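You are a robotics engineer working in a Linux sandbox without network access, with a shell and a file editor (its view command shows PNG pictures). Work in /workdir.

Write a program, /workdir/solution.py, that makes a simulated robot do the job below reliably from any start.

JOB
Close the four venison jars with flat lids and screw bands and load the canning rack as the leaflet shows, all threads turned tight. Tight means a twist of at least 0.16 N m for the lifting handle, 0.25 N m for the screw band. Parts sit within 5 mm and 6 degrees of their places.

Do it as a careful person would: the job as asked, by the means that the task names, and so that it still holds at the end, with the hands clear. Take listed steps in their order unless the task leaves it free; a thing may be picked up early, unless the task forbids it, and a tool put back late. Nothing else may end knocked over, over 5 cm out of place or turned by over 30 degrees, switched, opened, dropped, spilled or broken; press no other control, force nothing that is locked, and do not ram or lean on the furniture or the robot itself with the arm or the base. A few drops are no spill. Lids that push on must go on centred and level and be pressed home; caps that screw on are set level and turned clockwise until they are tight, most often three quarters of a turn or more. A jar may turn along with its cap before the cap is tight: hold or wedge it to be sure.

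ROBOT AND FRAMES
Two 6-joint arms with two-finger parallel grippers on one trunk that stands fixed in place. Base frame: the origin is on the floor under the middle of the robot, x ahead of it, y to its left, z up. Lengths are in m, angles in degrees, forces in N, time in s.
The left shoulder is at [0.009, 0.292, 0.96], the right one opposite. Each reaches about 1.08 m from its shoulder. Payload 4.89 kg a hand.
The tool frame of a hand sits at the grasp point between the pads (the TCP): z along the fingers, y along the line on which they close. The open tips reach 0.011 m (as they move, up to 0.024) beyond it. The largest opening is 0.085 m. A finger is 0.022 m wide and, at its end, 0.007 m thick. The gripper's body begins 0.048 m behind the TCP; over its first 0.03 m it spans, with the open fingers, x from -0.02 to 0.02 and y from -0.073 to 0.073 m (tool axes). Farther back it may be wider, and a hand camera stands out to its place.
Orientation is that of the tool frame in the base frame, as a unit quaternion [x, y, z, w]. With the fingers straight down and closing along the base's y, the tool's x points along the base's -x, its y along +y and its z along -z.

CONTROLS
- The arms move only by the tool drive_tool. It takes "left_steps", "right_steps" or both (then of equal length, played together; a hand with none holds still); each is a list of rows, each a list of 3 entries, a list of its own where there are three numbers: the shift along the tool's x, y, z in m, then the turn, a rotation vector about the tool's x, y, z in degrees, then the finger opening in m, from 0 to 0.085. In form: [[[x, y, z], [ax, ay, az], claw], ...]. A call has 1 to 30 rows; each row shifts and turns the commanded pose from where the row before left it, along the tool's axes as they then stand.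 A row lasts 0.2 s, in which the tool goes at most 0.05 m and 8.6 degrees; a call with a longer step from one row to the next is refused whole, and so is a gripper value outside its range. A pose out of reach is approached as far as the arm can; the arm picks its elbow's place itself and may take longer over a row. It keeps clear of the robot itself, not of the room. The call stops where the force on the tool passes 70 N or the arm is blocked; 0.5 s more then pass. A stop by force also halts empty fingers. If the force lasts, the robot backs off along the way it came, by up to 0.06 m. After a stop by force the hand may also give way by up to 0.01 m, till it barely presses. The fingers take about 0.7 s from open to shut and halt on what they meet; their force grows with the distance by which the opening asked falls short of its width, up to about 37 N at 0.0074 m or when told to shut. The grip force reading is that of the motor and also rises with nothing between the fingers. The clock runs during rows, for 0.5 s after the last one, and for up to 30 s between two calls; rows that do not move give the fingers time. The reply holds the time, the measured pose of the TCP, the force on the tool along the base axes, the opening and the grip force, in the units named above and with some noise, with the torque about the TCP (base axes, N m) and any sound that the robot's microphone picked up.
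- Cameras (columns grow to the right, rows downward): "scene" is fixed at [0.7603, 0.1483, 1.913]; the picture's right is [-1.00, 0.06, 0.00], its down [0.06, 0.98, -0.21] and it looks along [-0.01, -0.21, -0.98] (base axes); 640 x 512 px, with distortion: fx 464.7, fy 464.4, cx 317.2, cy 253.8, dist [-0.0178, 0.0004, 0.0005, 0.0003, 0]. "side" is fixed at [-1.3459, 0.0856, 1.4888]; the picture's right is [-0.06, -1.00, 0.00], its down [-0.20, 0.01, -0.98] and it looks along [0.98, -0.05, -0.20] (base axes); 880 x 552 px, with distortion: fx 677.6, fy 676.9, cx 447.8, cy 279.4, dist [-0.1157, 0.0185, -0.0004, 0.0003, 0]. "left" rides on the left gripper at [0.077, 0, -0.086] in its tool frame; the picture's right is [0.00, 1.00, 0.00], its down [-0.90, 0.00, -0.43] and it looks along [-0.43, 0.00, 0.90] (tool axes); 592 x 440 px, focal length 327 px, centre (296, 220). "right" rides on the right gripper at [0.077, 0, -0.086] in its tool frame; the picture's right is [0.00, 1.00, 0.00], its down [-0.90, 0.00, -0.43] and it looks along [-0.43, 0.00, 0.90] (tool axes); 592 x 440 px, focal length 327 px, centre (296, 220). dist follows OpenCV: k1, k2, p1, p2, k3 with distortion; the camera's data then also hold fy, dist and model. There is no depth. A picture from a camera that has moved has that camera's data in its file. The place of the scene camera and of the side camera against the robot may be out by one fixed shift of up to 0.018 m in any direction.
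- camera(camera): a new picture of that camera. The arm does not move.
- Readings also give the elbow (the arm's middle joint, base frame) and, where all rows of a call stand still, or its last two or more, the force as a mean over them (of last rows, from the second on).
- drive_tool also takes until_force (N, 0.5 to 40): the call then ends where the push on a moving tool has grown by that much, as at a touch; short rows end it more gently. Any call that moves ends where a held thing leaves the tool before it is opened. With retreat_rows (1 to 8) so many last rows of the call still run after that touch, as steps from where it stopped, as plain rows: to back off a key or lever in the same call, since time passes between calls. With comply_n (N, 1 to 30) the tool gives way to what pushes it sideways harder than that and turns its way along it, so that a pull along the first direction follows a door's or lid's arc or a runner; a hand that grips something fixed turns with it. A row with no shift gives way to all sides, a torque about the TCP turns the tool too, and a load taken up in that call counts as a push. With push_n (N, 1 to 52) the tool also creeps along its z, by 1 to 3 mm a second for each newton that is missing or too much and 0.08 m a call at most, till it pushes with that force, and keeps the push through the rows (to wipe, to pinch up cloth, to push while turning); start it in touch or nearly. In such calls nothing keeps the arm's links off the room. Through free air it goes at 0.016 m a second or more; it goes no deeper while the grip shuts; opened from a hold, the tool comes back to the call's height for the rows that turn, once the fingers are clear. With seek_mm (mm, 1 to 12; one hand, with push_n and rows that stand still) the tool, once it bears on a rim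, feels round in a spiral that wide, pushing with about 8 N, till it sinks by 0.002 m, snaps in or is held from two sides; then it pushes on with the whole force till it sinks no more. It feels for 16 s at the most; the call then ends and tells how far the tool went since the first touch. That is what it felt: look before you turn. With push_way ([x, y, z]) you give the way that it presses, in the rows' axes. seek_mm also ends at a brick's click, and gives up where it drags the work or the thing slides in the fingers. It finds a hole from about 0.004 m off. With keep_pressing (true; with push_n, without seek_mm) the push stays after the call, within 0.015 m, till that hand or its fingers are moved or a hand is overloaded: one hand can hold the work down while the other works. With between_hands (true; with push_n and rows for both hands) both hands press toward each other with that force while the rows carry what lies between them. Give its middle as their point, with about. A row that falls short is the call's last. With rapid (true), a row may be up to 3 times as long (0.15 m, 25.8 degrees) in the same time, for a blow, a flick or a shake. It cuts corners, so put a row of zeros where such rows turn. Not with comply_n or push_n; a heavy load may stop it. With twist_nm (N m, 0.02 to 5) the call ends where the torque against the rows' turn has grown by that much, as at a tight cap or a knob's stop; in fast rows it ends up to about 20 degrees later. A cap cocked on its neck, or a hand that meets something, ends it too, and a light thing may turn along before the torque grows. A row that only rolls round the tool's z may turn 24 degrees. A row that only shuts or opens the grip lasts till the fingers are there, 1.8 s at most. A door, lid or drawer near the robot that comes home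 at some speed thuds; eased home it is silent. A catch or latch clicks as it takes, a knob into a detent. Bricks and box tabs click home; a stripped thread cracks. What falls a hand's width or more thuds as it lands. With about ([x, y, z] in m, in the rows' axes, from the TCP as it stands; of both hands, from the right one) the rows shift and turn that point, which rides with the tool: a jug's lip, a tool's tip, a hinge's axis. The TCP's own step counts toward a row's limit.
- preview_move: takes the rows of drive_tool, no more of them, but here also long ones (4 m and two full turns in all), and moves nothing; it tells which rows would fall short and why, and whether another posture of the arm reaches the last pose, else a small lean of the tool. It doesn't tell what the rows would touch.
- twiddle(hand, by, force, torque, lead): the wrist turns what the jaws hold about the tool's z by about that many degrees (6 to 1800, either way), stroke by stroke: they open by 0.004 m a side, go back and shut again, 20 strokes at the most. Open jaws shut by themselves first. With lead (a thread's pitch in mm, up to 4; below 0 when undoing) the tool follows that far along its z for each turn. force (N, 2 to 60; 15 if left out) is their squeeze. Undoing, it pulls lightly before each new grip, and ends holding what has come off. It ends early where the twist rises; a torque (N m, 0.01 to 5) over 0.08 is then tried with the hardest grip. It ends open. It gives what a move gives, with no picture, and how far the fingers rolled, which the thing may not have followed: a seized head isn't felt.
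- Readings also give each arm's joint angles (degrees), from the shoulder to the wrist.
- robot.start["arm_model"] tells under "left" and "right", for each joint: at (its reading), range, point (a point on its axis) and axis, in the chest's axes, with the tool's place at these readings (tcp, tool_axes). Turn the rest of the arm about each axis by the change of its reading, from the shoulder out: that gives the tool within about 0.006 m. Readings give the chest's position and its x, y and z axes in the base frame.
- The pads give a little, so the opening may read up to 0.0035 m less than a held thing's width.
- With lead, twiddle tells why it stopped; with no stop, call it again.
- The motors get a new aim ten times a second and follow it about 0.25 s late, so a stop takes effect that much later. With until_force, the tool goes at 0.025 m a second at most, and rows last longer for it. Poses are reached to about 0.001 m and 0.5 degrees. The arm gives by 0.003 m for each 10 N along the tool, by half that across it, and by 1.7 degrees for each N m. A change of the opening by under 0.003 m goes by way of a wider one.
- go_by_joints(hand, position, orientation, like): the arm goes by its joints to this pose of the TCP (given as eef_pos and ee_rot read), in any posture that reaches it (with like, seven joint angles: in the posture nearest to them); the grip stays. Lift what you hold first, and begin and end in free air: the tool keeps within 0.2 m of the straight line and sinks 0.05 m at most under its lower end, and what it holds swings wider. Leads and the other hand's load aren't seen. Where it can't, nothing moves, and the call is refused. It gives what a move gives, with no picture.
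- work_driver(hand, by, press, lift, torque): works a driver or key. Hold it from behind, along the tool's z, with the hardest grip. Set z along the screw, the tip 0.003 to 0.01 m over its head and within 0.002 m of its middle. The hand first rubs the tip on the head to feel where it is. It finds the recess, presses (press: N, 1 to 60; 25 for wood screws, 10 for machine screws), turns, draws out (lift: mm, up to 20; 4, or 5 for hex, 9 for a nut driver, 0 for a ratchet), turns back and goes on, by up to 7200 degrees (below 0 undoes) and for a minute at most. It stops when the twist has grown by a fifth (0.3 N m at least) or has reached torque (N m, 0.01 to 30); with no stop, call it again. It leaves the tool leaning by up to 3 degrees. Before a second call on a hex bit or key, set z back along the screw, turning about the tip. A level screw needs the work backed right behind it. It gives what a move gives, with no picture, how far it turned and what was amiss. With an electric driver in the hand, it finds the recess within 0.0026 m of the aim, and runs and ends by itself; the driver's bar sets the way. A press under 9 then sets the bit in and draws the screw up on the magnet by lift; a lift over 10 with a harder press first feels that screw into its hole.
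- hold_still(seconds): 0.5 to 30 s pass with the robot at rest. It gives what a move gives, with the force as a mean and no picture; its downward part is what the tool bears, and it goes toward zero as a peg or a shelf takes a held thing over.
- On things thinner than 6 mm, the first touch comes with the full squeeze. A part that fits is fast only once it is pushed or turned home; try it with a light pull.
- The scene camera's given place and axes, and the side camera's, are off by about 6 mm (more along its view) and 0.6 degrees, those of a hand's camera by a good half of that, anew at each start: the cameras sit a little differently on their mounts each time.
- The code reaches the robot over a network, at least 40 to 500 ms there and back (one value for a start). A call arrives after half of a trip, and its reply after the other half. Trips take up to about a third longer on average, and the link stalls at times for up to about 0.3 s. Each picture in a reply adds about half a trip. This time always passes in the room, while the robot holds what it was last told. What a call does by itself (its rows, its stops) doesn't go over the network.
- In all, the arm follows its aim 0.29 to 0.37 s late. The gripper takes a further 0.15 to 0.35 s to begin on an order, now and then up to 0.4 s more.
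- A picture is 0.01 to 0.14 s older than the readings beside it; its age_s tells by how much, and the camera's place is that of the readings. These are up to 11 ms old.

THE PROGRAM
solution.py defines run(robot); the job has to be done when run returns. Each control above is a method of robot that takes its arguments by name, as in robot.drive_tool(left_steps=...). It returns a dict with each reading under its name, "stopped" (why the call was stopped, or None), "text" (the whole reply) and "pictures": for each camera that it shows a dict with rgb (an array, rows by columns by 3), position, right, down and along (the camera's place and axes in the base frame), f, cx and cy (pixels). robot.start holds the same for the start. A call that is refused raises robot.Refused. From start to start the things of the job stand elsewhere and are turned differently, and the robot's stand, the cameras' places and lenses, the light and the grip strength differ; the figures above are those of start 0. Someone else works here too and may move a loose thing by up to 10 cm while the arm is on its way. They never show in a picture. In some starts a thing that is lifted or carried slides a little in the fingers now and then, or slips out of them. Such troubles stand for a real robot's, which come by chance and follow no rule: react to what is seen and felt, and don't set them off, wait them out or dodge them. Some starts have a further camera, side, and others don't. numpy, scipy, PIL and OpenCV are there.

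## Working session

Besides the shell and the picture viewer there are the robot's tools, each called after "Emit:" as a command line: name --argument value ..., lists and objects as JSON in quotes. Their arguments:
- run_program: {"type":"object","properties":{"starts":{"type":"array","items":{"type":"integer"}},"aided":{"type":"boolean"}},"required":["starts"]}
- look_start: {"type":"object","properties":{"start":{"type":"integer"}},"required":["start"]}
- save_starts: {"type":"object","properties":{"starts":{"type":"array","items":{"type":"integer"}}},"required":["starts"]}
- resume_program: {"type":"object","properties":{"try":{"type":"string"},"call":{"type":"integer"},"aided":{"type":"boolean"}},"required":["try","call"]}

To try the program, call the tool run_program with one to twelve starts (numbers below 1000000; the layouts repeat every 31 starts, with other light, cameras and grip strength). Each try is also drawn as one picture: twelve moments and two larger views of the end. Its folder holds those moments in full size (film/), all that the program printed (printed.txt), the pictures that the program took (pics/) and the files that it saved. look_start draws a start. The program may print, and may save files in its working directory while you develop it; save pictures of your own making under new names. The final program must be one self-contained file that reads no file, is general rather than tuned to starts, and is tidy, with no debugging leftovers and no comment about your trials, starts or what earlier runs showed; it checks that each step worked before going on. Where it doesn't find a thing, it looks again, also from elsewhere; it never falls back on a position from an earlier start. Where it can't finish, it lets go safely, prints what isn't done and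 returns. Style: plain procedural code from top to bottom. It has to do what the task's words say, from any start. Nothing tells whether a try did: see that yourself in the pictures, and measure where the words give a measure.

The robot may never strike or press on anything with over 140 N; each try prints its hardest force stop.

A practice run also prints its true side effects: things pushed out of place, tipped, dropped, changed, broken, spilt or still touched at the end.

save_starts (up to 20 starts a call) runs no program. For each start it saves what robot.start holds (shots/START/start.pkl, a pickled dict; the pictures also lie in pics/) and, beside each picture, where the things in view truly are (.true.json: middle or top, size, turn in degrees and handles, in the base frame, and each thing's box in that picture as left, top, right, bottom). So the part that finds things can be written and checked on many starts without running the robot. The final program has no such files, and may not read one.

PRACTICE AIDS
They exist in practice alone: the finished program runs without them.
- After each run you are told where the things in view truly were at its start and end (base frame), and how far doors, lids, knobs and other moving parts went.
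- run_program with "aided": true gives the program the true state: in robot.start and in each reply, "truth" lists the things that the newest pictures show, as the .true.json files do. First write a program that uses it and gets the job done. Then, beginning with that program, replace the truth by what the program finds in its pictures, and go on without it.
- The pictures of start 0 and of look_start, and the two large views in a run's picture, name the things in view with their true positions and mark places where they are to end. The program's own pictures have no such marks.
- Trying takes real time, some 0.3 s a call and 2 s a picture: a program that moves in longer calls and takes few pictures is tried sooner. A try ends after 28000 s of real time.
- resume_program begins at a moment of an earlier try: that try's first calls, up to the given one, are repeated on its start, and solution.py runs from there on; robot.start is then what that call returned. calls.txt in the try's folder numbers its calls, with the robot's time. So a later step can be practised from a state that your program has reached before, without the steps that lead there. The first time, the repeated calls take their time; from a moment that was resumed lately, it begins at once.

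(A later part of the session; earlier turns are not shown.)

Emit:
run_program --starts '[3,4,5,6,7,8,9,10]' --aided true

```text
start 3: the program ran to its end; ended at 809 s after 468 calls; force stops 0; side effects: none; picture: runs/020_start3/film.png
truly, at the start (base frame, m): canning rack middle [0.686, 0.023, 0.938], turned -45.0 degrees; venison jar middle [0.466, 0.101, 0.96], turned -174.0 degrees; flat lid middle [0.969, -0.102, 0.932], turned -45.0 degrees; venison jar middle [0.596, 0.17, 0.96], turned 26.0 degrees; flat lid middle [1.03, -0.162, 0.932], turned -45.0 degrees; venison jar middle [0.504, 0.251, 0.96], turned 70.0 degrees; flat lid middle [0.907, -0.164, 0.932], turned -45.0 degrees; venison jar middle [0.616, 0.273, 0.96], turned 140.0 degrees; flat lid middle [0.968, -0.225, 0.932], turned -45.0 degrees; lifting handle middle [0.751, 0.171, 0.923], turned 43.0 degrees; screw band middle [0.715, -0.169, 0.922], turned -47.0 degrees; screw band middle [0.797, -0.241, 0.922], turned 125.0 degrees; screw band middle [0.858, -0.334, 0.922], turned -95.0 degrees; screw band middle [0.836, -0.062, 0.922], turned -65.0 degrees
truly, at the end (base frame, m): canning rack middle [0.686, 0.023, 0.938], turned -46.0 degrees; venison jar middle [0.519, 0.16, 0.944], turned 143.0 degrees; flat lid middle [0.687, 0.091, 1.011], turned -126.0 degrees; venison jar middle [0.752, 0.022, 0.966], turned 169.0 degrees; flat lid middle [0.623, 0.025, 1.011], turned -123.0 degrees; venison jar middle [0.687, 0.091, 0.966], turned -13.0 degrees; flat lid middle [0.752, 0.023, 1.011], turned 46.0 degrees; venison jar middle [0.622, 0.025, 0.966], turned 55.0 degrees; flat lid middle [0.752, 0.022, 1.016], turned 44.0 degrees; lifting handle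 middle [0.686, 0.023, 1.009], turned -131.0 degrees; screw band middle [0.687, 0.091, 1.008], turned 149.0 degrees; screw band middle [0.622, 0.025, 1.008], turned -34.0 degrees; screw band middle [0.752, 0.022, 1.012], turned -73.0 degrees; screw band middle [0.838, 0.068, 0.922], turned 112.0 degrees; kitchen scale tare button middle [0.487, 0.664, 0.933], slid to -0.0 (shut 0.0, open 0.002)
truly, parts that move: kitchen scale tare button slides from 0 (shut) to 2 (open) mm: -0 at the start, -0 to -0 on the way, -0 at the end
 8.0] M=[0.01, 0.11, 0.01] w=0.0182 q=[21.9, 33.9, 0.0, 55.2, 89.2, 90.1, -112.8]
[742.9 623] left settled 0 [0.65 0.2  0.1 ] p=[0.687  0.0236 1.0769] F=[0.4, -0.3, 0.1] M=[-0.01, 0.01, 0.01] w=0.0748 q=[21.9, 34.1, 0.0, 54.7, 88.7, 90.0, 66.8]
[750.3 635] left handle turn p=[0.6863 0.0231 1.0764] F=[-0.9, -2.7, 7.2] M=[-0.17, 0.24, 0.03] w=0.0178 q=[21.9, 33.9, 0.0, 55.4, 89.4, 89.9, -113.1]
[756.6 639] left settled 0 [-0.65  0.2  -0.  ] p=[0.6859 0.0235 1.0762] F=[0.0, 0.3, 0.3] M=[-0.03, -0.01, 0.01] w=0.0756 q=[22.0, 33.7, 0.0, 55.7, 89.7, 90.1, 66.9]
[764.1 649] left handle turn p=[0.6865 0.0236 1.0757] F=[0.8, -0.6, 9.0] M=[-0.13, 0.22, -0.02] w=0.018 q=[21.8, 33.8, 0.0, 55.6, 89.6, 89.8, -113.2]
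[770.2 653] left settled 0 [-0.15 -0.25 -0.6 ] p=[0.6861 0.0232 1.075 ] F=[-0.3, 0.3, -0.5] M=[0.01, -0.06, -0.01] w=0.0753 q=[22.0, 33.8, 0.0, 55.7, 89.6, 90.0, 67.0]
[777.7 663] left handle turn p=[0.6867 0.0239 1.0744] F=[-0.3, 0.5, 7.4] M=[0.01, 0.14, 0.07] w=0.0182 q=[21.9, 34.1, 0.0, 55.3, 89.2, 90.0, -112.9]
[785.3 668] left settled 1 [ 0.1  -0.05  0.4 ] p=[0.6865 0.0235 1.0754] F=[-0.3, 1.0, -0.4] M=[-0.01, 0.01, 0.0] w=0.0754 q=[21.9, 33.9, 0.0, 55.5, 89.4, 90.1, 66.8]
[792.5 677] left STOP stopped in row 24 (left hand): the torque grew by the amount asked; the commanded pose is now the measured one p=[0.6863 0.023  1.0746] F=[0.2, -0.2, 0.2] M=[-0.04, 0.0, -0.2] w=0.0178 q=[22.0, 34.0, 0.0, 55.4, 89.3, 90.1, -96.1]
[792.5 677] left handle turn p=[0.6863 0.023  1.0746] F=[0.2, -0.2, 0.2] M=[-0.04, 0.0, -0.2] w=0.0178 q=[22.0, 34.0, 0.0, 55.4, 89.3, 90.1, -96.1]
[793.9 679] left handle tight p=[0.6862 0.023  1.0745] F=[0.0, 0.6, 18.0] M=[-0.06, 0.1, 0.2] w=0.0178 q=[22.0, 33.8, 0.0, 55.9, 89.9, 90.0, -98.2]
[795.3 681] left handle tight p=[0.6862 0.023  1.0745] F=[-0.6, 0.7, 18.0] M=[-0.08, 0.04, 0.25] w=0.0178 q=[22.0, 33.9, 0.0, 55.7, 89.7, 90.0, -100.8]
[796.7 683] left handle tight p=[0.6862 0.023  1.0744] F=[-0.4, -0.1, 17.7] M=[-0.06, 0.06, 0.26] w=0.0178 q=[21.9, 33.8, 0.0, 55.8, 89.9, 90.0, -103.8]
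[798.2 685] left handle tight p=[0.6862 0.023  1.0744] F=[-0.7, 0.3, 19.0] M=[-0.04, 0.01, 0.3] w=0.0178 q=[22.0, 33.9, 0.0, 55.6, 89.7, 90.0, -106.9]
[799.8 687] left handle tight p=[0.6862 0.023  1.0743] F=[-0.7, -0.4, 19.6] M=[-0.06, 0.03, 0.31] w=0.0178 q=[22.0, 33.9, 0.0, 55.7, 89.7, 90.0, -109.9]
[{'name': 'lifting handle', 'centre': [0.686, 0.023, 1.009], 'size': [0.056, 0.018, 0.12], 'yaw': -131.0, 'tilt': 0, 'foot_top_z': [0.949, 1.069]}]

start 4: the program ran to its end; ended at 867 s after 506 calls; force stops 0; side effects: jar band on the floor; mixing bowl was pushed out of place; mixing bowl was dropped, not set down; picture: runs/020_start4/film.png
truly, at the start (base frame, m): canning rack middle [0.667, 0.0, 0.938], turned -43.0 degrees; venison jar middle [0.495, 0.127, 0.96], turned -28.0 degrees; flat lid middle [0.953, -0.084, 0.932], turned -31.0 degrees; venison jar middle [0.614, 0.179, 0.96], turned 30.0 degrees; flat lid middle [1.026, -0.128, 0.932], turned -31.0 degrees; venison jar middle [0.51, 0.261, 0.96], turned 83.0 degrees; flat lid middle [0.907, -0.159, 0.932], turned -31.0 degrees; venison jar middle [0.679, 0.311, 0.96], turned 146.0 degrees; flat lid middle [0.98, -0.204, 0.932], turned -31.0 degrees; lifting handle middle [0.824, 0.074, 0.923], turned 31.0 degrees; screw band middle [0.752, -0.166, 0.922], turned -63.0 degrees; screw band middle [0.811, -0.234, 0.922], turned -41.0 degrees; screw band middle [0.876, -0.318, 0.922], turned 151.0 degrees; screw band middle [0.806, -0.089, 0.922], turned -41.0 degrees
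truly, at the end (base frame, m): canning rack middle [0.667, -0.001, 0.938], turned -42.0 degrees; venison jar middle [0.691, -0.073, 0.972], turned 60.0 degrees; flat lid middle [0.607, 0.087, 0.991], turned 177.0 degrees; venison jar middle [0.739, 0.022, 0.972], turned -83.0 degrees; flat lid middle [0.729, -0.086, 0.992], turned 34.0 degrees; venison jar middle [0.509, 0.266, 0.96], turned 77.0 degrees; flat lid middle [0.752, 0.06, 0.994], turned -176.0 degrees; venison jar middle [0.645, 0.072, 0.972], turned -16.0 degrees; flat lid middle [0.732, -0.087, 0.995], turned 27.0 degrees; lifting handle middle [0.829, 0.062, 0.923], turned 20.0 degrees; screw band middle [0.61, 0.086, 0.99], turned 61.0 degrees; screw band middle [0.73, -0.086, 0.993], turned -85.0 degrees; screw band middle [0.751, 0.057, 0.992], turned -38.0 degrees; screw band middle [0.422, -0.224, 0.008], turned 43.0 degrees
50] left handle turn p=[ 0.6677 -0.0001  0.9976] F=[0.6, -0.6, -0.8] M=[-0.02, -0.01, -0.01] w=0.0 q=[24.2, 34.7, 0.0, 65.4, 99.8, 89.9, -108.9]
[759.9 656] left settled 3 [-1.15  0.25 -0.1 ] p=[0.6662 0.0004 1.0761] F=[-0.4, 0.1, 0.0] M=[-0.01, 0.01, -0.03] w=0.0751 q=[24.2, 33.1, 0.0, 56.6, 89.9, 89.9, 71.1]
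[767.3 661] left handle turn p=[0.6661 0.0003 0.9958] F=[0.9, 0.6, 0.4] M=[0.01, -0.03, 0.03] w=0.0001 q=[24.2, 34.4, 0.0, 66.2, 100.6, 90.1, -108.9]
[775.8 666] left settled 2 [ 0.05  0.2  -0.1 ] p=[0.6662 0.0005 1.0755] F=[1.1, -0.2, -0.1] M=[0.0, -0.04, -0.03] w=0.075 q=[24.3, 33.4, 0.0, 56.2, 89.4, 90.2, 71.3]
[783.4 670] left handle turn p=[0.6663 0.0002 0.995 ] F=[-0.8, -0.7, -0.6] M=[-0.02, 0.0, 0.03] w=0.0002 q=[24.3, 34.6, 0.0, 66.0, 100.2, 90.2, -108.7]
[793.2 675] left settled 3 [ 0.15 -0.15  0.6 ] p=[0.6663 0.0001 1.0756] F=[0.2, 0.8, -0.8] M=[-0.02, 0.02, 0.01] w=0.0756 q=[24.3, 33.4, 0.0, 56.1, 89.3, 90.2, 71.3]
[800.6 680] left handle turn p=[0.6659 0.     0.9954] F=[-1.0, 0.8, -0.2] M=[0.02, -0.02, -0.01] w=0.0 q=[24.3, 34.4, 0.0, 66.4, 100.7, 90.3, -108.7]
[810.1 686] left settled 3 [-0.8   0.75 -0.7 ] p=[0.6653 0.0008 1.0737] F=[0.5, 0.4, -0.2] M=[-0.03, 0.0, -0.03] w=0.0751 q=[24.3, 33.0, 0.0, 57.1, 90.3, 90.3, 71.5]
[817.8 691] left handle turn p=[ 0.6657 -0.0001  0.9931] F=[0.2, -0.6, 0.5] M=[0.04, -0.02, 0.0] w=0.0 q=[24.3, 34.4, 0.0, 66.7, 101.2, 90.2, -108.8]
[827.4 697] left settled 3 [-0.2  -0.25  0.4 ] p=[ 0.6654 -0.      1.0742] F=[-0.3, 0.8, -0.4] M=[0.04, 0.01, 0.01] w=0.0753 q=[24.4, 33.3, 0.0, 56.6, 89.8, 90.3, 71.0]
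[834.8 701] left handle turn p=[0.6654 0.0004 0.9932] F=[0.6, 0.1, -0.4] M=[-0.04, -0.05, 0.01] w=0.0001 q=[24.3, 34.5, 0.0, 66.4, 100.5, 90.2, -109.0]
[844.5 708] left settled 3 [-0.2 -0.1 -0.3] p=[0.6652 0.0001 1.0729] F=[-0.1, 0.2, 0.0] M=[-0.01, -0.01, 0.02] w=0.0746 q=[24.4, 33.1, 0.0, 57.1, 90.4, 90.3, 70.8]
[852.4 711] left handle turn p=[0.6654 0.0002 0.9923] F=[-0.2, -0.7, -0.5] M=[0.0, -0.01, -0.01] w=0.0 q=[24.3, 34.3, 0.0, 66.9, 101.3, 90.2, -108.9]
[855.8 713] left handle tight p=[0.6651 0.0002 0.9751] F=[0.2, -1.8, 0.6] M=[0.0, 0.04, 0.03] w=0.0748 q=[24.3, 34.9, 0.0, 68.6, 103.5, 90.2, -112.0]
[857.2 714] left handle tight p=[ 0.6653 -0.      0.9694] F=[-3.2, -1.8, 12.8] M=[0.21, 0.11, 0.75] w=0.0762 q=[24.4, 35.3, 0.0, 68.9, 104.0, 90.5, -113.2]
[{'name': 'lifting handle', 'centre': [0.829, 0.062, 0.923], 'size': [0.056, 0.018, 0.12], 'yaw': 20.0, 'tilt': 90, 'foot_top_z': [0.914, 0.932]}]

start 5: the program ran to its end; ended at 851 s after 492 calls; force stops 0; side effects: none; picture: runs/020_start5/film.png
truly, at the start (base frame, m): canning rack middle [0.564, -0.016, 0.938], turned -44.0 degrees; venison jar middle [0.397, 0.096, 0.96], turned -43.0 degrees; flat lid middle [0.849, -0.134, 0.932], turned -39.0 degrees; venison jar middle [0.506, 0.152, 0.96], turned 34.0 degrees; flat lid middle [0.916, -0.188, 0.932], turned -39.0 degrees; venison jar middle [0.42, 0.208, 0.96], turned 95.0 degrees; flat lid middle [0.794, -0.203, 0.932], turned -39.0 degrees; venison jar middle [0.585, 0.333, 0.96], turned -158.0 degrees; flat lid middle [0.861, -0.257, 0.932], turned -39.0 degrees; lifting handle middle [0.652, 0.114, 0.923], turned 42.0 degrees; screw band middle [0.64, -0.197, 0.922], turned -44.0 degrees; screw band middle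 [0.704, -0.289, 0.922], turned -24.0 degrees; screw band middle [0.79, -0.341, 0.922], turned 142.0 degrees; screw band middle [0.748, -0.086, 0.922], turned -34.0 degrees
truly, at the end (base frame, m): canning rack middle [0.565, -0.015, 0.938], turned -44.0 degrees; venison jar middle [0.566, -0.078, 0.966], turned -82.0 degrees; flat lid middle [0.564, 0.051, 1.011], turned -104.0 degrees; venison jar middle [0.63, -0.013, 0.966], turned -26.0 degrees; flat lid middle [0.5, -0.014, 1.011], turned -103.0 degrees; venison jar middle [0.5, -0.014, 0.966], turned 20.0 degrees; flat lid middle [0.63, -0.013, 1.011], turned -108.0 degrees; venison jar middle [0.564, 0.051, 0.966], turned 112.0 degrees; flat lid middle [0.566, -0.078, 1.011], turned -107.0 degrees; lifting handle middle [0.565, -0.015, 1.009], turned -131.0 degrees; screw band middle [0.564, 0.051, 1.008], turned 157.0 degrees; screw band middle [0.5, -0.014, 1.008], turned -177.0 degrees; screw band middle [0.63, -0.013, 1.008], turned -13.0 degrees; screw band middle [0.566, -0.078, 1.008], turned 148.0 degrees; measuring jug middle [0.664, 0.552, 0.986], turned 115.0 degrees
 q=[29.2, 22.4, 0.0, 72.7, 95.2, 90.1, -104.4]
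[779.3 619] left settled 0 [-0.25  0.05  0.4 ] p=[ 0.5642 -0.0153  1.0772] F=[0.1, -0.9, 0.0] M=[-0.03, 0.01, -0.03] w=0.0748 q=[29.2, 22.5, 0.0, 72.3, 94.7, 89.9, 75.1]
[787.1 632] left handle turn p=[ 0.5646 -0.0151  1.0767] F=[2.8, -3.0, 8.3] M=[0.07, 0.12, 0.03] w=0.018 q=[29.1, 22.4, 0.0, 72.6, 95.1, 89.9, -104.8]
[794.6 638] left settled 1 [0.15 0.35 0.4 ] p=[ 0.5647 -0.0149  1.0766] F=[0.1, -0.5, 0.6] M=[-0.01, -0.02, 0.01] w=0.0746 q=[29.2, 22.2, 0.0, 73.1, 95.6, 90.0, 75.3]
[802.5 650] left handle turn p=[ 0.5645 -0.0154  1.0762] F=[-2.6, -2.6, 7.0] M=[0.07, 0.11, 0.05] w=0.0182 q=[29.1, 22.3, 0.0, 72.8, 95.3, 89.7, -105.1]
[808.7 654] left settled 0 [ 0.3   0.55 -0.2 ] p=[ 0.5649 -0.0147  1.0754] F=[0.4, 0.2, -0.6] M=[-0.03, 0.02, 0.01] w=0.0757 q=[29.0, 22.3, 0.0, 73.0, 95.5, 89.8, 74.9]
[816.5 666] left handle turn p=[ 0.5643 -0.0158  1.0749] F=[-3.1, -1.3, 8.0] M=[0.08, 0.1, 0.02] w=0.0183 q=[29.2, 22.6, 0.0, 72.6, 95.1, 90.0, -104.7]
[826.6 672] left settled 3 [-0.35 -0.25 -0.4 ] p=[ 0.5643 -0.0155  1.0746] F=[0.2, 0.0, -0.1] M=[-0.02, -0.02, -0.03] w=0.0757 q=[29.2, 22.4, 0.0, 72.8, 95.3, 90.0, 75.1]
[834.2 684] left STOP stopped in row 24 (left hand): the torque grew by the amount asked; the commanded pose is now the measured one p=[ 0.5647 -0.0152  1.0742] F=[0.3, 0.0, 0.3] M=[-0.02, -0.01, -0.17] w=0.018 q=[29.1, 22.5, 0.0, 72.9, 95.3, 89.9, -88.1]
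[834.2 684] left handle turn p=[ 0.5647 -0.0152  1.0742] F=[0.3, 0.0, 0.3] M=[-0.02, -0.01, -0.17] w=0.018 q=[29.1, 22.5, 0.0, 72.9, 95.3, 89.9, -88.1]
[835.7 686] left handle tight p=[ 0.5646 -0.0152  1.0741] F=[-0.4, 0.7, 18.7] M=[0.09, 0.19, 0.22] w=0.018 q=[29.1, 22.4, 0.0, 73.1, 95.7, 89.9, -90.4]
[837.2 688] left handle tight p=[ 0.5648 -0.0153  1.0743] F=[-1.9, 1.2, 16.8] M=[-0.09, -0.01, 0.24] w=0.018 q=[29.1, 22.4, 0.0, 73.0, 95.6, 89.9, -93.4]
[838.6 690] left handle tight p=[ 0.5648 -0.0153  1.0743] F=[-1.4, 0.2, 16.7] M=[-0.1, 0.08, 0.27] w=0.018 q=[29.1, 22.4, 0.0, 73.1, 95.7, 89.9, -96.1]
[840.1 692] left handle tight p=[ 0.5647 -0.0152  1.0743] F=[-0.4, 1.0, 18.4] M=[0.09, 0.19, 0.3] w=0.018 q=[29.1, 22.4, 0.0, 73.2, 95.8, 89.9, -99.2]
[841.6 694] left handle tight p=[ 0.5648 -0.0153  1.0742] F=[-1.5, 1.5, 17.4] M=[-0.12, 0.07, 0.33] w=0.018 q=[29.1, 22.4, 0.0, 73.0, 95.6, 89.9, -102.2]
[{'name': 'lifting handle', 'centre': [0.565, -0.015, 1.009], 'size': [0.056, 0.018, 0.12], 'yaw': -131.0, 'tilt': 0, 'foot_top_z': [0.949, 1.069]}]

start 6: the program ran to its end; ended at 781 s after 506 calls; force stops 0; side effects: none; picture: runs/020_start6/film.png
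truly, at the start (base frame, m): canning rack middle [0.679, 0.023, 0.938], turned -43.0 degrees; venison jar middle [0.49, 0.129, 0.96], turned -70.0 degrees; flat lid middle [0.964, -0.092, 0.932], turned -57.0 degrees; venison jar middle [0.581, 0.2, 0.96], turned 37.0 degrees; flat lid middle [1.012, -0.164, 0.932], turned -57.0 degrees; venison jar middle [0.464, 0.326, 0.96], turned 93.0 degrees; flat lid middle [0.891, -0.14, 0.932], turned -57.0 degrees; venison jar middle [0.646, 0.347, 0.96], turned -179.0 degrees; flat lid middle [0.938, -0.212, 0.932], turned -57.0 degrees; lifting handle middle [0.751, 0.171, 0.923], turned 43.0 degrees; screw band middle [0.738, -0.158, 0.922], turned -64.0 degrees; screw band middle [0.807, -0.242, 0.922], turned -32.0 degrees; screw band middle [0.884, -0.313, 0.922], turned -26.0 degrees; screw band middle [0.81, -0.069, 0.922], turned -37.0 degrees
truly, at the end (base frame, m): canning rack middle [0.679, 0.023, 0.938], turned -44.0 degrees; venison jar middle [0.697, -0.052, 0.971], turned 167.0 degrees; flat lid middle [0.621, 0.111, 0.991], turned -170.0 degrees; venison jar middle [0.752, 0.044, 0.972], turned -50.0 degrees; flat lid middle [0.593, -0.036, 0.994], turned 148.0 degrees; venison jar middle [0.659, 0.095, 0.972], turned -68.0 degrees; flat lid middle [0.766, 0.081, 0.994], turned -179.0 degrees; venison jar middle [0.607, 0.002, 0.972], turned -9.0 degrees; flat lid middle [0.734, -0.073, 0.987], turned -173.0 degrees; lifting handle middle [0.778, 0.189, 0.923], turned 48.0 degrees; screw band middle [0.624, 0.109, 0.989], turned 75.0 degrees; screw band middle [0.595, -0.033, 0.993], turned 91.0 degrees; screw band middle [0.765, 0.078, 0.993], turned 153.0 degrees; screw band middle [0.731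, -0.072, 0.987], turned 67.0 degrees; kitchen scale tare button middle [0.487, 0.664, 0.933], slid to -0.0 (shut 0.0, open 0.002)
truly, parts that move: kitchen scale tare button slides from 0 (shut) to 2 (open) mm: -0 at the start, -0 to -0 on the way, -0 at the end
1]
[683.5 536] left settled 2 [-0.05 -0.1   0.1 ] p=[0.6788 0.0232 1.0763] F=[-0.3, -1.0, 0.1] M=[-0.02, -0.04, -0.04] w=0.0758 q=[22.1, 32.8, 0.0, 57.0, 89.9, 89.8, 69.2]
[690.8 540] left handle turn p=[0.6787 0.0226 0.9961] F=[-0.7, -0.3, 0.3] M=[-0.01, 0.01, 0.0] w=0.0 q=[22.1, 34.1, 0.0, 66.7, 100.7, 89.5, -111.1]
[699.7 545] left settled 3 [ 0.05 -0.7   0.8 ] p=[0.6788 0.0222 1.0764] F=[0.4, 1.0, -0.9] M=[-0.01, 0.02, 0.02] w=0.0752 q=[22.2, 32.9, 0.0, 56.9, 89.9, 89.8, 69.1]
[707.0 550] left handle turn p=[0.6786 0.022  0.9962] F=[0.3, -0.3, 0.9] M=[0.0, -0.01, -0.04] w=0.0 q=[22.3, 34.1, 0.0, 66.8, 100.9, 90.0, -110.7]
[715.5 554] left settled 3 [ 0.2 -0.3  0.2] p=[0.6789 0.0218 1.0752] F=[-0.4, -0.5, 0.2] M=[-0.01, -0.01, -0.03] w=0.0756 q=[22.2, 32.8, 0.0, 57.3, 90.3, 89.8, 69.1]
[722.8 558] left handle turn p=[0.6788 0.0215 0.9953] F=[-0.2, 0.1, -0.3] M=[0.03, 0.02, 0.01] w=0.0001 q=[22.3, 34.2, 0.0, 66.7, 100.9, 90.0, -110.8]
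[729.4 563] left settled 1 [-0.4  -0.05 -0.3 ] p=[0.6785 0.0217 1.0741] F=[-0.7, 0.7, 0.6] M=[0.02, -0.03, 0.01] w=0.0755 q=[22.3, 33.0, 0.0, 57.0, 90.0, 90.0, 69.2]
[736.6 567] left handle turn p=[0.6783 0.0216 0.9933] F=[-0.4, -0.1, 0.1] M=[0.02, 0.01, -0.02] w=0.0 q=[22.3, 34.1, 0.0, 67.1, 101.3, 90.0, -110.7]
[743.2 573] left settled 1 [ 0.25 -0.55 -0.  ] p=[0.6783 0.0213 1.0738] F=[-0.5, 0.1, 0.3] M=[0.01, 0.01, -0.01] w=0.0752 q=[22.4, 32.9, 0.0, 57.2, 90.3, 90.2, 69.1]
[750.3 576] left handle turn p=[0.6782 0.0207 0.9936] F=[-0.7, 0.1, 0.2] M=[-0.02, -0.01, 0.02] w=0.0 q=[22.3, 34.3, 0.0, 66.7, 100.8, 89.8, -111.0]
[758.8 582] left settled 3 [-0.15 -0.7   0.1 ] p=[0.6781 0.0203 1.0733] F=[-0.4, 0.2, 0.5] M=[-0.03, -0.02, -0.01] w=0.0751 q=[22.4, 33.1, 0.0, 57.0, 90.1, 90.0, 69.2]
[765.9 586] left handle turn p=[0.678  0.02   0.9928] F=[0.4, -0.7, 0.0] M=[0.04, 0.03, -0.01] w=0.0 q=[22.4, 34.4, 0.0, 66.7, 100.9, 90.0, -110.9]
[769.0 587] left handle tight p=[0.6787 0.0211 0.9764] F=[1.2, 2.4, 1.0] M=[-0.01, -0.06, 0.09] w=0.0752 q=[22.4, 34.8, 0.0, 68.4, 103.2, 90.1, -113.8]
[770.2 589] left handle tight p=[0.6799 0.0218 0.9699] F=[0.5, 4.8, 9.9] M=[-0.32, -0.19, 0.3] w=0.0759 q=[22.1, 34.7, 0.0, 69.9, 105.3, 89.6, -116.4]
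[771.5 591] left handle tight p=[0.6805 0.0218 0.9696] F=[4.7, 3.8, 16.5] M=[-0.46, -0.22, 1.26] w=0.0763 q=[22.1, 34.7, 0.0, 70.0, 105.5, 89.6, -117.9]
[{'name': 'lifting handle', 'centre': [0.778, 0.189, 0.923], 'size': [0.056, 0.018, 0.12], 'yaw': 48.0, 'tilt': 90, 'foot_top_z': [0.914, 0.932]}]

start 7: the program ran to its end; ended at 891 s after 488 calls; force stops 0; side effects: none; picture: runs/020_start7/film.png
truly, at the start (base frame, m): canning rack middle [0.643, 0.047, 0.938], turned -41.0 degrees; venison jar middle [0.47, 0.126, 0.96], turned 108.0 degrees; flat lid middle [0.955, -0.047, 0.932], turned -54.0 degrees; venison jar middle [0.581, 0.218, 0.96], turned 29.0 degrees; flat lid middle [1.005, -0.117, 0.932], turned -54.0 degrees; venison jar middle [0.483, 0.271, 0.96], turned 81.0 degrees; flat lid middle [0.884, -0.099, 0.932], turned -54.0 degrees; venison jar middle [0.626, 0.365, 0.96], turned -172.0 degrees; flat lid middle [0.934, -0.169, 0.932], turned -54.0 degrees; lifting handle middle [0.716, 0.206, 0.923], turned 43.0 degrees; screw band middle [0.703, -0.123, 0.922], turned -36.0 degrees; screw band middle [0.742, -0.223, 0.922], turned -84.0 degrees; screw band middle [0.86, -0.25, 0.922], turned 152.0 degrees; screw band middle [0.802, -0.024, 0.922], turned -47.0 degrees; steel mixing bowl middle [0.863, 0.297, 0.976], turned -45.0 degrees
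truly, at the end (base frame, m): canning rack middle [0.642, 0.048, 0.938], turned -42.0 degrees; venison jar middle [0.646, -0.015, 0.966], turned -137.0 degrees; flat lid middle [0.707, 0.051, 1.011], turned -47.0 degrees; venison jar middle [0.707, 0.05, 0.966], turned 67.0 degrees; flat lid middle [0.647, -0.015, 1.011], turned 34.0 degrees; venison jar middle [0.485, 0.283, 0.96], turned 76.0 degrees; flat lid middle [0.707, 0.05, 1.016], turned -43.0 degrees; venison jar middle [0.568, 0.313, 0.943], turned -140.0 degrees; flat lid middle [0.646, -0.014, 1.016], turned 38.0 degrees; lifting handle middle [0.642, 0.048, 1.009], turned -124.0 degrees; screw band middle [0.707, 0.05, 1.013], turned -103.0 degrees; screw band middle [0.646, -0.015, 1.013], turned -67.0 degrees; screw band middle [0.704, 0.054, 1.028], turned -85.0 degrees; screw band middle [0.645, -0.016, 1.028], turned 139.0 degrees
1, -0.1] M=[-0.02, 0.02, 0.01] w=0.0747 q=[21.4, 26.0, 0.0, 67.5, 93.6, 90.1, 70.4]
[808.4 709] left handle turn p=[0.6426 0.0483 1.0754] F=[-1.0, 0.5, 7.5] M=[0.1, 0.11, 0.04] w=0.0181 q=[21.3, 26.1, 0.0, 67.4, 93.4, 89.8, -109.6]
[815.1 713] left settled 0 [ 0.1  -0.05  0.1 ] p=[0.6426 0.0482 1.0769] F=[-0.1, -0.2, 0.4] M=[0.0, 0.01, 0.0] w=0.0753 q=[21.3, 26.1, 0.0, 67.2, 93.2, 89.7, 70.2]
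[822.8 721] left handle turn p=[0.6427 0.0481 1.076 ] F=[-1.1, -0.1, 8.5] M=[0.02, -0.17, 0.03] w=0.0181 q=[21.5, 26.2, 0.0, 67.2, 93.4, 90.2, -109.3]
[833.7 727] left settled 3 [-0.35  0.    0.3 ] p=[0.6423 0.0481 1.0765] F=[0.4, -1.2, -0.2] M=[0.02, -0.02, 0.01] w=0.0757 q=[21.4, 26.0, 0.0, 67.4, 93.4, 90.0, 70.0]
[841.5 735] left handle turn p=[0.6428 0.0485 1.076 ] F=[-0.5, 0.0, 7.8] M=[0.08, 0.14, 0.05] w=0.0179 q=[21.3, 26.1, 0.0, 67.4, 93.5, 90.0, -109.6]
[852.1 741] left settled 3 [-0.2   1.05  0.5 ] p=[0.6424 0.0493 1.0761] F=[-0.2, -0.5, -0.1] M=[-0.03, -0.01, 0.02] w=0.0751 q=[21.2, 25.9, 0.0, 67.7, 93.7, 89.8, 70.4]
[860.1 751] left handle turn p=[0.6419 0.0479 1.0754] F=[1.5, -2.6, 7.8] M=[0.05, 0.13, 0.03] w=0.0179 q=[21.3, 26.0, 0.0, 67.7, 93.7, 89.8, -109.4]
[866.6 754] left settled 0 [-0.55  0.    0.3 ] p=[0.6418 0.0484 1.0753] F=[0.2, 0.3, 0.0] M=[0.01, -0.02, 0.0] w=0.0756 q=[21.3, 25.9, 0.0, 67.7, 93.7, 89.9, 70.3]
[874.5 763] left STOP stopped in row 24 (left hand): the torque grew by the amount asked; the commanded pose is now the measured one p=[0.6423 0.0486 1.0745] F=[1.9, 0.2, 0.0] M=[-0.05, 0.01, -0.18] w=0.0182 q=[21.4, 26.0, 0.0, 67.7, 93.8, 90.0, -93.5]
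[874.5 763] left handle turn p=[0.6423 0.0486 1.0745] F=[1.9, 0.2, 0.0] M=[-0.05, 0.01, -0.18] w=0.0182 q=[21.4, 26.0, 0.0, 67.7, 93.8, 90.0, -93.5]
[876.1 765] left handle tight p=[0.6423 0.0487 1.0745] F=[-1.6, 0.2, 18.8] M=[0.07, 0.16, 0.18] w=0.0182 q=[21.3, 25.9, 0.0, 68.0, 94.2, 90.0, -94.8]
[877.7 767] left handle tight p=[0.6424 0.0486 1.0744] F=[-1.5, 0.7, 17.6] M=[0.13, -0.01, 0.24] w=0.0182 q=[21.3, 26.0, 0.0, 67.9, 94.1, 90.0, -97.9]
[879.4 769] left handle tight p=[0.6424 0.0486 1.0744] F=[-1.2, 1.0, 18.3] M=[0.08, -0.02, 0.29] w=0.0182 q=[21.3, 25.9, 0.0, 67.9, 94.1, 89.9, -100.8]
[881.0 771] left handle tight p=[0.6425 0.0485 1.0743] F=[-0.8, 0.7, 16.7] M=[-0.08, 0.05, 0.32] w=0.0182 q=[21.3, 26.0, 0.0, 67.7, 93.9, 90.0, -103.6]
[{'name': 'lifting handle', 'centre': [0.642, 0.048, 1.009], 'size': [0.056, 0.018, 0.12], 'yaw': -124.0, 'tilt': 0, 'foot_top_z': [0.949, 1.069]}]

start 8: the program ran to its end; ended at 798 s after 495 calls; force stops 0; side effects: none; picture: runs/020_start8/film.png
truly, at the start (base frame, m): canning rack middle [0.577, 0.055, 0.938], turned -41.0 degrees; venison jar middle [0.425, 0.146, 0.96], turned -134.0 degrees; flat lid middle [0.865, -0.064, 0.932], turned -53.0 degrees; venison jar middle [0.491, 0.203, 0.96], turned 25.0 degrees; flat lid middle [0.917, -0.133, 0.932], turned -53.0 degrees; venison jar middle [0.414, 0.266, 0.96], turned 88.0 degrees; flat lid middle [0.795, -0.118, 0.932], turned -53.0 degrees; venison jar middle [0.517, 0.345, 0.96], turned -161.0 degrees; flat lid middle [0.847, -0.186, 0.932], turned -53.0 degrees; lifting handle middle [0.645, 0.206, 0.923], turned 43.0 degrees; screw band middle [0.637, -0.144, 0.922], turned -54.0 degrees; screw band middle [0.709, -0.196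, 0.922], turned -44.0 degrees; screw band middle [0.796, -0.267, 0.922], turned -47.0 degrees; screw band middle [0.738, -0.025, 0.922], turned -65.0 degrees
truly, at the end (base frame, m): canning rack middle [0.578, 0.055, 0.938], turned -41.0 degrees; venison jar middle [0.584, -0.008, 0.966], turned 171.0 degrees; flat lid middle [0.572, 0.123, 1.011], turned -85.0 degrees; venison jar middle [0.644, 0.062, 0.966], turned -57.0 degrees; flat lid middle [0.511, 0.049, 1.011], turned -85.0 degrees; venison jar middle [0.511, 0.049, 0.966], turned 36.0 degrees; flat lid middle [0.644, 0.061, 1.011], turned -124.0 degrees; venison jar middle [0.573, 0.122, 0.966], turned 142.0 degrees; flat lid middle [0.583, -0.008, 1.011], turned -114.0 degrees; lifting handle middle [0.578, 0.055, 1.009], turned -128.0 degrees; screw band middle [0.573, 0.122, 1.008], turned 180.0 degrees; screw band middle [0.511, 0.049, 1.008], turned 172.0 degrees; screw band middle [0.644, 0.062, 1.008], turned 158.0 degrees; screw band middle [0.584, -0.008, 1.008], turned 124.0 degrees; kitchen scale tare button middle [0.381, 0.699, 0.933], slid to -0.0 (shut 0.0, open 0.002); measuring jug middle [0.665, 0.622, 0.986], turned 115.0 degrees
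truly, parts that move: kitchen scale tare button slides from 0 (shut) to 2 (open) mm: -0 at the start, -0 to -0 on the way, -0 at the end
] F=[-4.6, -0.6, 8.7] M=[0.06, 0.1, 0.03] w=0.0181 q=[22.9, 17.7, 0.0, 79.2, 97.0, 89.8, -108.0]
[734.4 578] left settled 1 [-0.4   0.35 -0.4 ] p=[0.5774 0.0557 1.0764] F=[0.3, 0.2, -0.6] M=[0.0, -0.04, 0.0] w=0.0758 q=[23.0, 17.6, 0.0, 79.2, 96.9, 90.2, 72.2]
[741.6 587] left handle turn p=[0.5775 0.0555 1.0758] F=[2.9, -0.4, 7.9] M=[0.03, 0.09, 0.04] w=0.0181 q=[22.9, 17.6, 0.0, 79.4, 97.2, 89.8, -108.2]
[747.5 591] left settled 0 [ 0.25  0.05 -0.4 ] p=[0.5779 0.0555 1.0758] F=[0.3, -0.2, -0.4] M=[-0.02, -0.01, 0.02] w=0.075 q=[23.0, 17.8, 0.0, 79.1, 96.9, 90.1, 72.0]
[754.9 606] left handle turn p=[0.5779 0.0557 1.0752] F=[-0.1, 3.1, 8.2] M=[0.04, 0.1, 0.03] w=0.018 q=[22.9, 17.8, 0.0, 79.2, 97.1, 90.0, -108.1]
[760.8 611] left settled 0 [-0.35 -0.4   0.1 ] p=[0.5774 0.055  1.0757] F=[-0.4, -0.6, 0.2] M=[0.04, 0.02, -0.01] w=0.0752 q=[23.0, 17.7, 0.0, 79.2, 97.0, 90.0, 71.9]
[768.1 622] left handle turn p=[0.5781 0.0556 1.0748] F=[1.2, 2.8, 8.6] M=[0.02, 0.08, 0.02] w=0.018 q=[23.0, 17.8, 0.0, 79.1, 97.0, 90.1, -108.4]
[774.1 627] left settled 0 [0.  0.3 0.3] p=[0.5778 0.0556 1.0753] F=[0.1, -1.3, 0.1] M=[0.03, -0.01, -0.01] w=0.0755 q=[22.9, 17.8, 0.0, 79.1, 96.8, 90.0, 71.7]
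[781.2 638] left STOP stopped in row 24 (left hand): the torque grew by the amount asked; the commanded pose is now the measured one p=[0.5776 0.0553 1.0742] F=[1.0, 0.3, 0.3] M=[-0.01, 0.03, -0.13] w=0.0179 q=[23.0, 17.7, 0.0, 79.4, 97.2, 90.0, -91.5]
[781.2 638] left handle turn p=[0.5776 0.0553 1.0742] F=[1.0, 0.3, 0.3] M=[-0.01, 0.03, -0.13] w=0.0179 q=[23.0, 17.7, 0.0, 79.4, 97.2, 90.0, -91.5]
[782.7 640] left handle tight p=[0.5776 0.0554 1.074 ] F=[-1.0, 0.2, 16.4] M=[0.03, 0.08, 0.21] w=0.0179 q=[22.9, 17.7, 0.0, 79.5, 97.4, 90.0, -93.7]
[784.0 642] left handle tight p=[0.5776 0.0554 1.0738] F=[-1.2, 0.8, 15.5] M=[0.05, 0.07, 0.22] w=0.0179 q=[22.9, 17.7, 0.0, 79.5, 97.4, 90.0, -96.6]
[785.4 644] left handle tight p=[0.5776 0.0554 1.0737] F=[-2.4, 0.5, 18.4] M=[0.04, 0.12, 0.22] w=0.0179 q=[22.9, 17.6, 0.0, 79.7, 97.8, 90.0, -99.8]
[786.7 645] left handle tight p=[0.5775 0.0552 1.0737] F=[-1.8, 0.5, 16.7] M=[0.05, 0.01, 0.3] w=0.0179 q=[23.0, 17.7, 0.0, 79.6, 97.6, 90.1, -102.6]
[788.1 647] left handle tight p=[0.5774 0.0552 1.0736] F=[-1.8, 1.5, 17.1] M=[0.06, 0.13, 0.31] w=0.0185 q=[23.0, 17.6, 0.0, 79.7, 97.7, 90.1, -105.6]
[{'name': 'lifting handle', 'centre': [0.578, 0.055, 1.009], 'size': [0.056, 0.018, 0.12], 'yaw': -128.0, 'tilt': 0, 'foot_top_z': [0.949, 1.069]}]

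start 9: the program ran to its end; ended at 769 s after 461 calls; force stops 0; side effects: none; picture: runs/020_start9/film.png
truly, at the start (base frame, m): canning rack middle [0.622, 0.098, 0.938], turned -45.0 degrees; venison jar middle [0.474, 0.164, 0.96], turned -46.0 degrees; flat lid middle [0.898, -0.039, 0.932], turned -46.0 degrees; venison jar middle [0.535, 0.245, 0.96], turned 27.0 degrees; flat lid middle [0.958, -0.1, 0.932], turned -46.0 degrees; venison jar middle [0.477, 0.364, 0.96], turned 95.0 degrees; flat lid middle [0.835, -0.1, 0.932], turned -46.0 degrees; venison jar middle [0.391, 0.249, 0.96], turned -74.0 degrees; flat lid middle [0.895, -0.162, 0.932], turned -46.0 degrees; lifting handle middle [0.681, 0.242, 0.923], turned 43.0 degrees; screw band middle [0.674, -0.092, 0.922], turned -37.0 degrees; screw band middle [0.726, -0.167, 0.922], turned -39.0 degrees; screw band middle [0.798, -0.228, 0.922], turned 99.0 degrees; screw band middle [0.783, -0.003, 0.922], turned -72.0 degrees; steel mixing bowl middle [0.827, 0.332, 0.976], turned -45.0 degrees
truly, at the end (base frame, m): canning rack middle [0.622, 0.098, 0.938], turned -45.0 degrees; venison jar middle [0.687, 0.098, 0.966], turned -136.0 degrees; flat lid middle [0.623, 0.166, 1.011], turned -114.0 degrees; venison jar middle [0.624, 0.033, 0.966], turned -42.0 degrees; flat lid middle [0.557, 0.099, 1.011], turned -122.0 degrees; venison jar middle [0.623, 0.165, 0.966], turned -4.0 degrees; flat lid middle [0.686, 0.099, 1.011], turned -117.0 degrees; venison jar middle [0.558, 0.099, 0.966], turned -154.0 degrees; flat lid middle [0.623, 0.033, 1.011], turned -111.0 degrees; lifting handle middle [0.622, 0.098, 1.009], turned -133.0 degrees; screw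 band middle [0.623, 0.165, 1.008], turned 157.0 degrees; screw band middle [0.558, 0.099, 1.008], turned 164.0 degrees; screw band middle [0.687, 0.098, 1.008], turned -58.0 degrees; screw band middle [0.624, 0.033, 1.008], turned 116.0 degrees
2, 0.6, 8.7] M=[0.06, 0.08, 0.04] w=0.0178 q=[17.8, 19.8, 0.0, 76.2, 95.9, 90.0, -117.4]
[704.7 550] left settled 2 [ 0.2 -0.5 -0. ] p=[0.622  0.0979 1.0768] F=[0.1, -1.1, 0.6] M=[-0.03, -0.02, 0.03] w=0.075 q=[17.9, 19.8, 0.0, 76.2, 96.0, 90.1, 63.0]
[712.1 558] left handle turn p=[0.6219 0.0985 1.0762] F=[-1.2, 1.0, 8.0] M=[-0.21, 0.13, 0.05] w=0.0181 q=[17.8, 19.8, 0.0, 76.3, 96.1, 89.9, -116.9]
[719.5 563] left settled 1 [-0.05 -0.35  0.1 ] p=[0.6218 0.098  1.0763] F=[0.1, 0.4, 0.9] M=[-0.02, 0.02, -0.02] w=0.0754 q=[17.9, 19.9, 0.0, 76.1, 95.8, 90.0, 63.0]
[727.0 574] left handle turn p=[0.622  0.0986 1.0757] F=[-1.9, 2.3, 7.2] M=[-0.03, 0.07, 0.05] w=0.0181 q=[17.8, 19.7, 0.0, 76.5, 96.4, 90.0, -116.8]
[733.0 577] left settled 0 [0.1 0.1 0.3] p=[0.622  0.0984 1.0759] F=[0.3, 0.1, -0.4] M=[-0.01, -0.01, 0.01] w=0.0756 q=[17.7, 19.5, 0.0, 76.8, 96.8, 89.8, 62.5]
[740.5 586] left handle turn p=[0.6216 0.0981 1.0751] F=[-5.1, 1.0, 9.5] M=[0.04, 0.11, 0.01] w=0.0181 q=[17.8, 19.8, 0.0, 76.5, 96.2, 89.8, -117.2]
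[746.5 590] left settled 0 [ 0.2  0.3 -0.4] p=[0.622  0.0986 1.0746] F=[0.6, 0.7, -0.2] M=[-0.03, -0.03, 0.01] w=0.0758 q=[17.7, 19.8, 0.0, 76.5, 96.2, 89.8, 62.2]
[753.6 603] left STOP stopped in row 24 (left hand): the torque grew by the amount asked; the commanded pose is now the measured one p=[0.6216 0.0982 1.074 ] F=[0.4, 0.3, 1.3] M=[-0.03, 0.01, -0.15] w=0.0179 q=[17.9, 19.8, 0.0, 76.6, 96.4, 90.2, -101.0]
[753.6 603] left handle turn p=[0.6216 0.0982 1.074 ] F=[0.4, 0.3, 1.3] M=[-0.03, 0.01, -0.15] w=0.0179 q=[17.9, 19.8, 0.0, 76.6, 96.4, 90.2, -101.0]
[755.0 606] left handle tight p=[0.6215 0.0982 1.074 ] F=[-0.8, 0.7, 17.8] M=[0.02, 0.16, 0.18] w=0.0179 q=[17.9, 19.8, 0.0, 76.8, 96.7, 90.1, -103.0]
[756.4 608] left handle tight p=[0.6215 0.0982 1.0739] F=[-1.2, 0.8, 18.6] M=[0.05, 0.25, 0.25] w=0.0179 q=[17.9, 19.7, 0.0, 76.9, 96.8, 90.1, -105.9]
[757.8 610] left handle tight p=[0.6216 0.0982 1.0739] F=[-1.7, 0.8, 18.7] M=[0.09, 0.02, 0.28] w=0.0179 q=[17.9, 19.7, 0.0, 76.8, 96.8, 90.1, -109.0]
[759.1 612] left handle tight p=[0.6215 0.0983 1.0739] F=[-0.9, 0.7, 19.1] M=[0.09, 0.2, 0.27] w=0.0179 q=[17.9, 19.7, 0.0, 76.9, 96.9, 90.0, -112.0]
[760.5 614] left handle tight p=[0.6215 0.0983 1.0739] F=[-2.2, -0.1, 18.0] M=[0.08, -0.01, 0.32] w=0.0179 q=[17.9, 19.7, 0.0, 76.9, 96.8, 90.0, -115.1]
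[{'name': 'lifting handle', 'centre': [0.622, 0.098, 1.009], 'size': [0.056, 0.018, 0.12], 'yaw': -133.0, 'tilt': 0, 'foot_top_z': [0.949, 1.069]}]

start 10: the program ran to its end; ended at 772 s after 480 calls; force stops 0; side effects: none; picture: runs/020_start10/film.png
truly, at the start (base frame, m): canning rack middle [0.633, 0.107, 0.938], turned -44.0 degrees; venison jar middle [0.473, 0.245, 0.96], turned -36.0 degrees; flat lid middle [0.927, -0.008, 0.932], turned -48.0 degrees; venison jar middle [0.606, 0.331, 0.96], turned 44.0 degrees; flat lid middle [0.985, -0.072, 0.932], turned -48.0 degrees; venison jar middle [0.436, 0.37, 0.96], turned -161.0 degrees; flat lid middle [0.862, -0.067, 0.932], turned -48.0 degrees; venison jar middle [0.675, 0.454, 0.96], turned 167.0 degrees; flat lid middle [0.92, -0.131, 0.932], turned -48.0 degrees; lifting handle middle [0.715, 0.25, 0.923], turned 44.0 degrees; screw band middle [0.695, -0.075, 0.922], turned -50.0 degrees; screw band middle [0.759, -0.148, 0.922], turned -29.0 degrees; screw band middle [0.852, -0.21, 0.922], turned 178.0 degrees; screw band middle [0.818, 0.031, 0.922], turned -52.0 degrees; steel mixing bowl middle [0.863, 0.368, 0.976], turned -45.0 degrees
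truly, at the end (base frame, m): canning rack middle [0.634, 0.107, 0.938], turned -44.0 degrees; venison jar middle [0.7, 0.109, 0.966], turned -115.0 degrees; flat lid middle [0.633, 0.175, 1.011], turned -126.0 degrees; venison jar middle [0.634, 0.04, 0.966], turned -9.0 degrees; flat lid middle [0.57, 0.108, 1.011], turned -126.0 degrees; venison jar middle [0.57, 0.108, 0.966], turned 100.0 degrees; flat lid middle [0.701, 0.108, 1.011], turned -119.0 degrees; venison jar middle [0.633, 0.174, 0.966], turned 77.0 degrees; flat lid middle [0.634, 0.04, 1.011], turned -116.0 degrees; lifting handle middle [0.634, 0.107, 1.009], turned -129.0 degrees; screw band middle [0.633, 0.174, 1.008], turned 147.0 degrees; screw band middle [0.57, 0.108, 1.008], turned 172.0 degrees; screw band middle [0.7, 0.109, 1.008], turned 21.0 degrees; screw band middle [0.634, 0.04, 1.008], turned 133.0 degrees
.0771] F=[-0.3, 0.3, 0.2] M=[-0.02, 0.0, 0.0] w=0.0754 q=[16.7, 20.6, 0.0, 75.0, 95.5, 89.9, 62.4]
[699.2 577] left handle turn p=[0.6338 0.1071 1.0765] F=[-0.4, 0.8, 8.4] M=[0.01, 0.1, 0.03] w=0.0181 q=[16.8, 20.6, 0.0, 75.1, 95.7, 90.0, -117.4]
[707.3 582] left settled 2 [0.15 0.1  0.3 ] p=[0.6339 0.1074 1.0771] F=[-0.4, -0.6, 0.1] M=[0.0, 0.0, -0.01] w=0.0756 q=[16.6, 20.6, 0.0, 75.0, 95.5, 89.6, 62.6]
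[714.8 593] left handle turn p=[0.6337 0.1074 1.0765] F=[-1.0, -1.0, 6.3] M=[0.35, -0.13, 0.04] w=0.0181 q=[16.8, 20.6, 0.0, 75.2, 95.8, 90.2, -117.3]
[723.0 599] left settled 2 [-0.6 -0.1  0.2] p=[0.6332 0.1073 1.0764] F=[-0.4, 0.4, 0.2] M=[0.0, 0.0, 0.02] w=0.0747 q=[16.7, 20.3, 0.0, 75.8, 96.5, 90.0, 62.8]
[730.1 614] left handle turn p=[0.6336 0.1076 1.0758] F=[1.1, -0.3, 6.4] M=[-0.06, 0.32, 0.09] w=0.018 q=[16.6, 20.5, 0.0, 75.5, 96.0, 89.7, -117.3]
[735.7 618] left settled 0 [-0.45  0.1   0.5 ] p=[0.633  0.1075 1.0761] F=[0.0, -0.3, 0.5] M=[0.02, -0.02, -0.01] w=0.0748 q=[16.7, 20.5, 0.0, 75.4, 95.9, 89.9, 62.7]
[743.2 632] left handle turn p=[0.6338 0.1075 1.0755] F=[0.6, -1.1, 8.4] M=[0.02, 0.1, 0.04] w=0.0182 q=[16.7, 20.6, 0.0, 75.2, 95.9, 90.1, -117.3]
[750.3 636] left settled 1 [-0.5   0.05  0.3 ] p=[0.6331 0.1074 1.0753] F=[-0.5, 0.0, 0.8] M=[0.0, -0.04, 0.0] w=0.0746 q=[16.8, 20.5, 0.0, 75.4, 95.9, 90.0, 62.6]
[757.4 649] left STOP stopped in row 24 (left hand): the torque grew by the amount asked; the commanded pose is now the measured one p=[0.6339 0.1077 1.075 ] F=[0.7, 0.7, 0.0] M=[0.0, 0.03, -0.15] w=0.0179 q=[16.7, 20.6, 0.0, 75.4, 96.0, 90.0, -101.1]
[757.4 649] left handle turn p=[0.6339 0.1077 1.075 ] F=[0.7, 0.7, 0.0] M=[0.0, 0.03, -0.15] w=0.0179 q=[16.7, 20.6, 0.0, 75.4, 96.0, 90.0, -101.1]
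[758.7 651] left handle tight p=[0.6339 0.1077 1.075 ] F=[-1.4, 1.4, 18.5] M=[0.08, 0.27, 0.21] w=0.0179 q=[16.7, 20.6, 0.0, 75.4, 96.1, 90.0, -103.5]
[760.0 653] left handle tight p=[0.634  0.1077 1.0749] F=[-0.9, 0.0, 19.0] M=[0.04, 0.24, 0.24] w=0.0179 q=[16.7, 20.6, 0.0, 75.5, 96.2, 90.0, -106.4]
[761.4 655] left handle tight p=[0.634  0.1077 1.0749] F=[-0.4, 0.7, 17.7] M=[0.07, 0.23, 0.28] w=0.0179 q=[16.7, 20.6, 0.0, 75.5, 96.2, 90.0, -109.0]
[762.7 657] left handle tight p=[0.634  0.1077 1.0749] F=[-2.1, 0.8, 18.9] M=[0.07, 0.25, 0.34] w=0.0179 q=[16.7, 20.6, 0.0, 75.5, 96.3, 90.0, -112.0]
[{'name': 'lifting handle', 'centre': [0.634, 0.107, 1.009], 'size': [0.056, 0.018, 0.12], 'yaw': -129.0, 'tilt': 0, 'foot_top_z': [0.949, 1.069]}]
```

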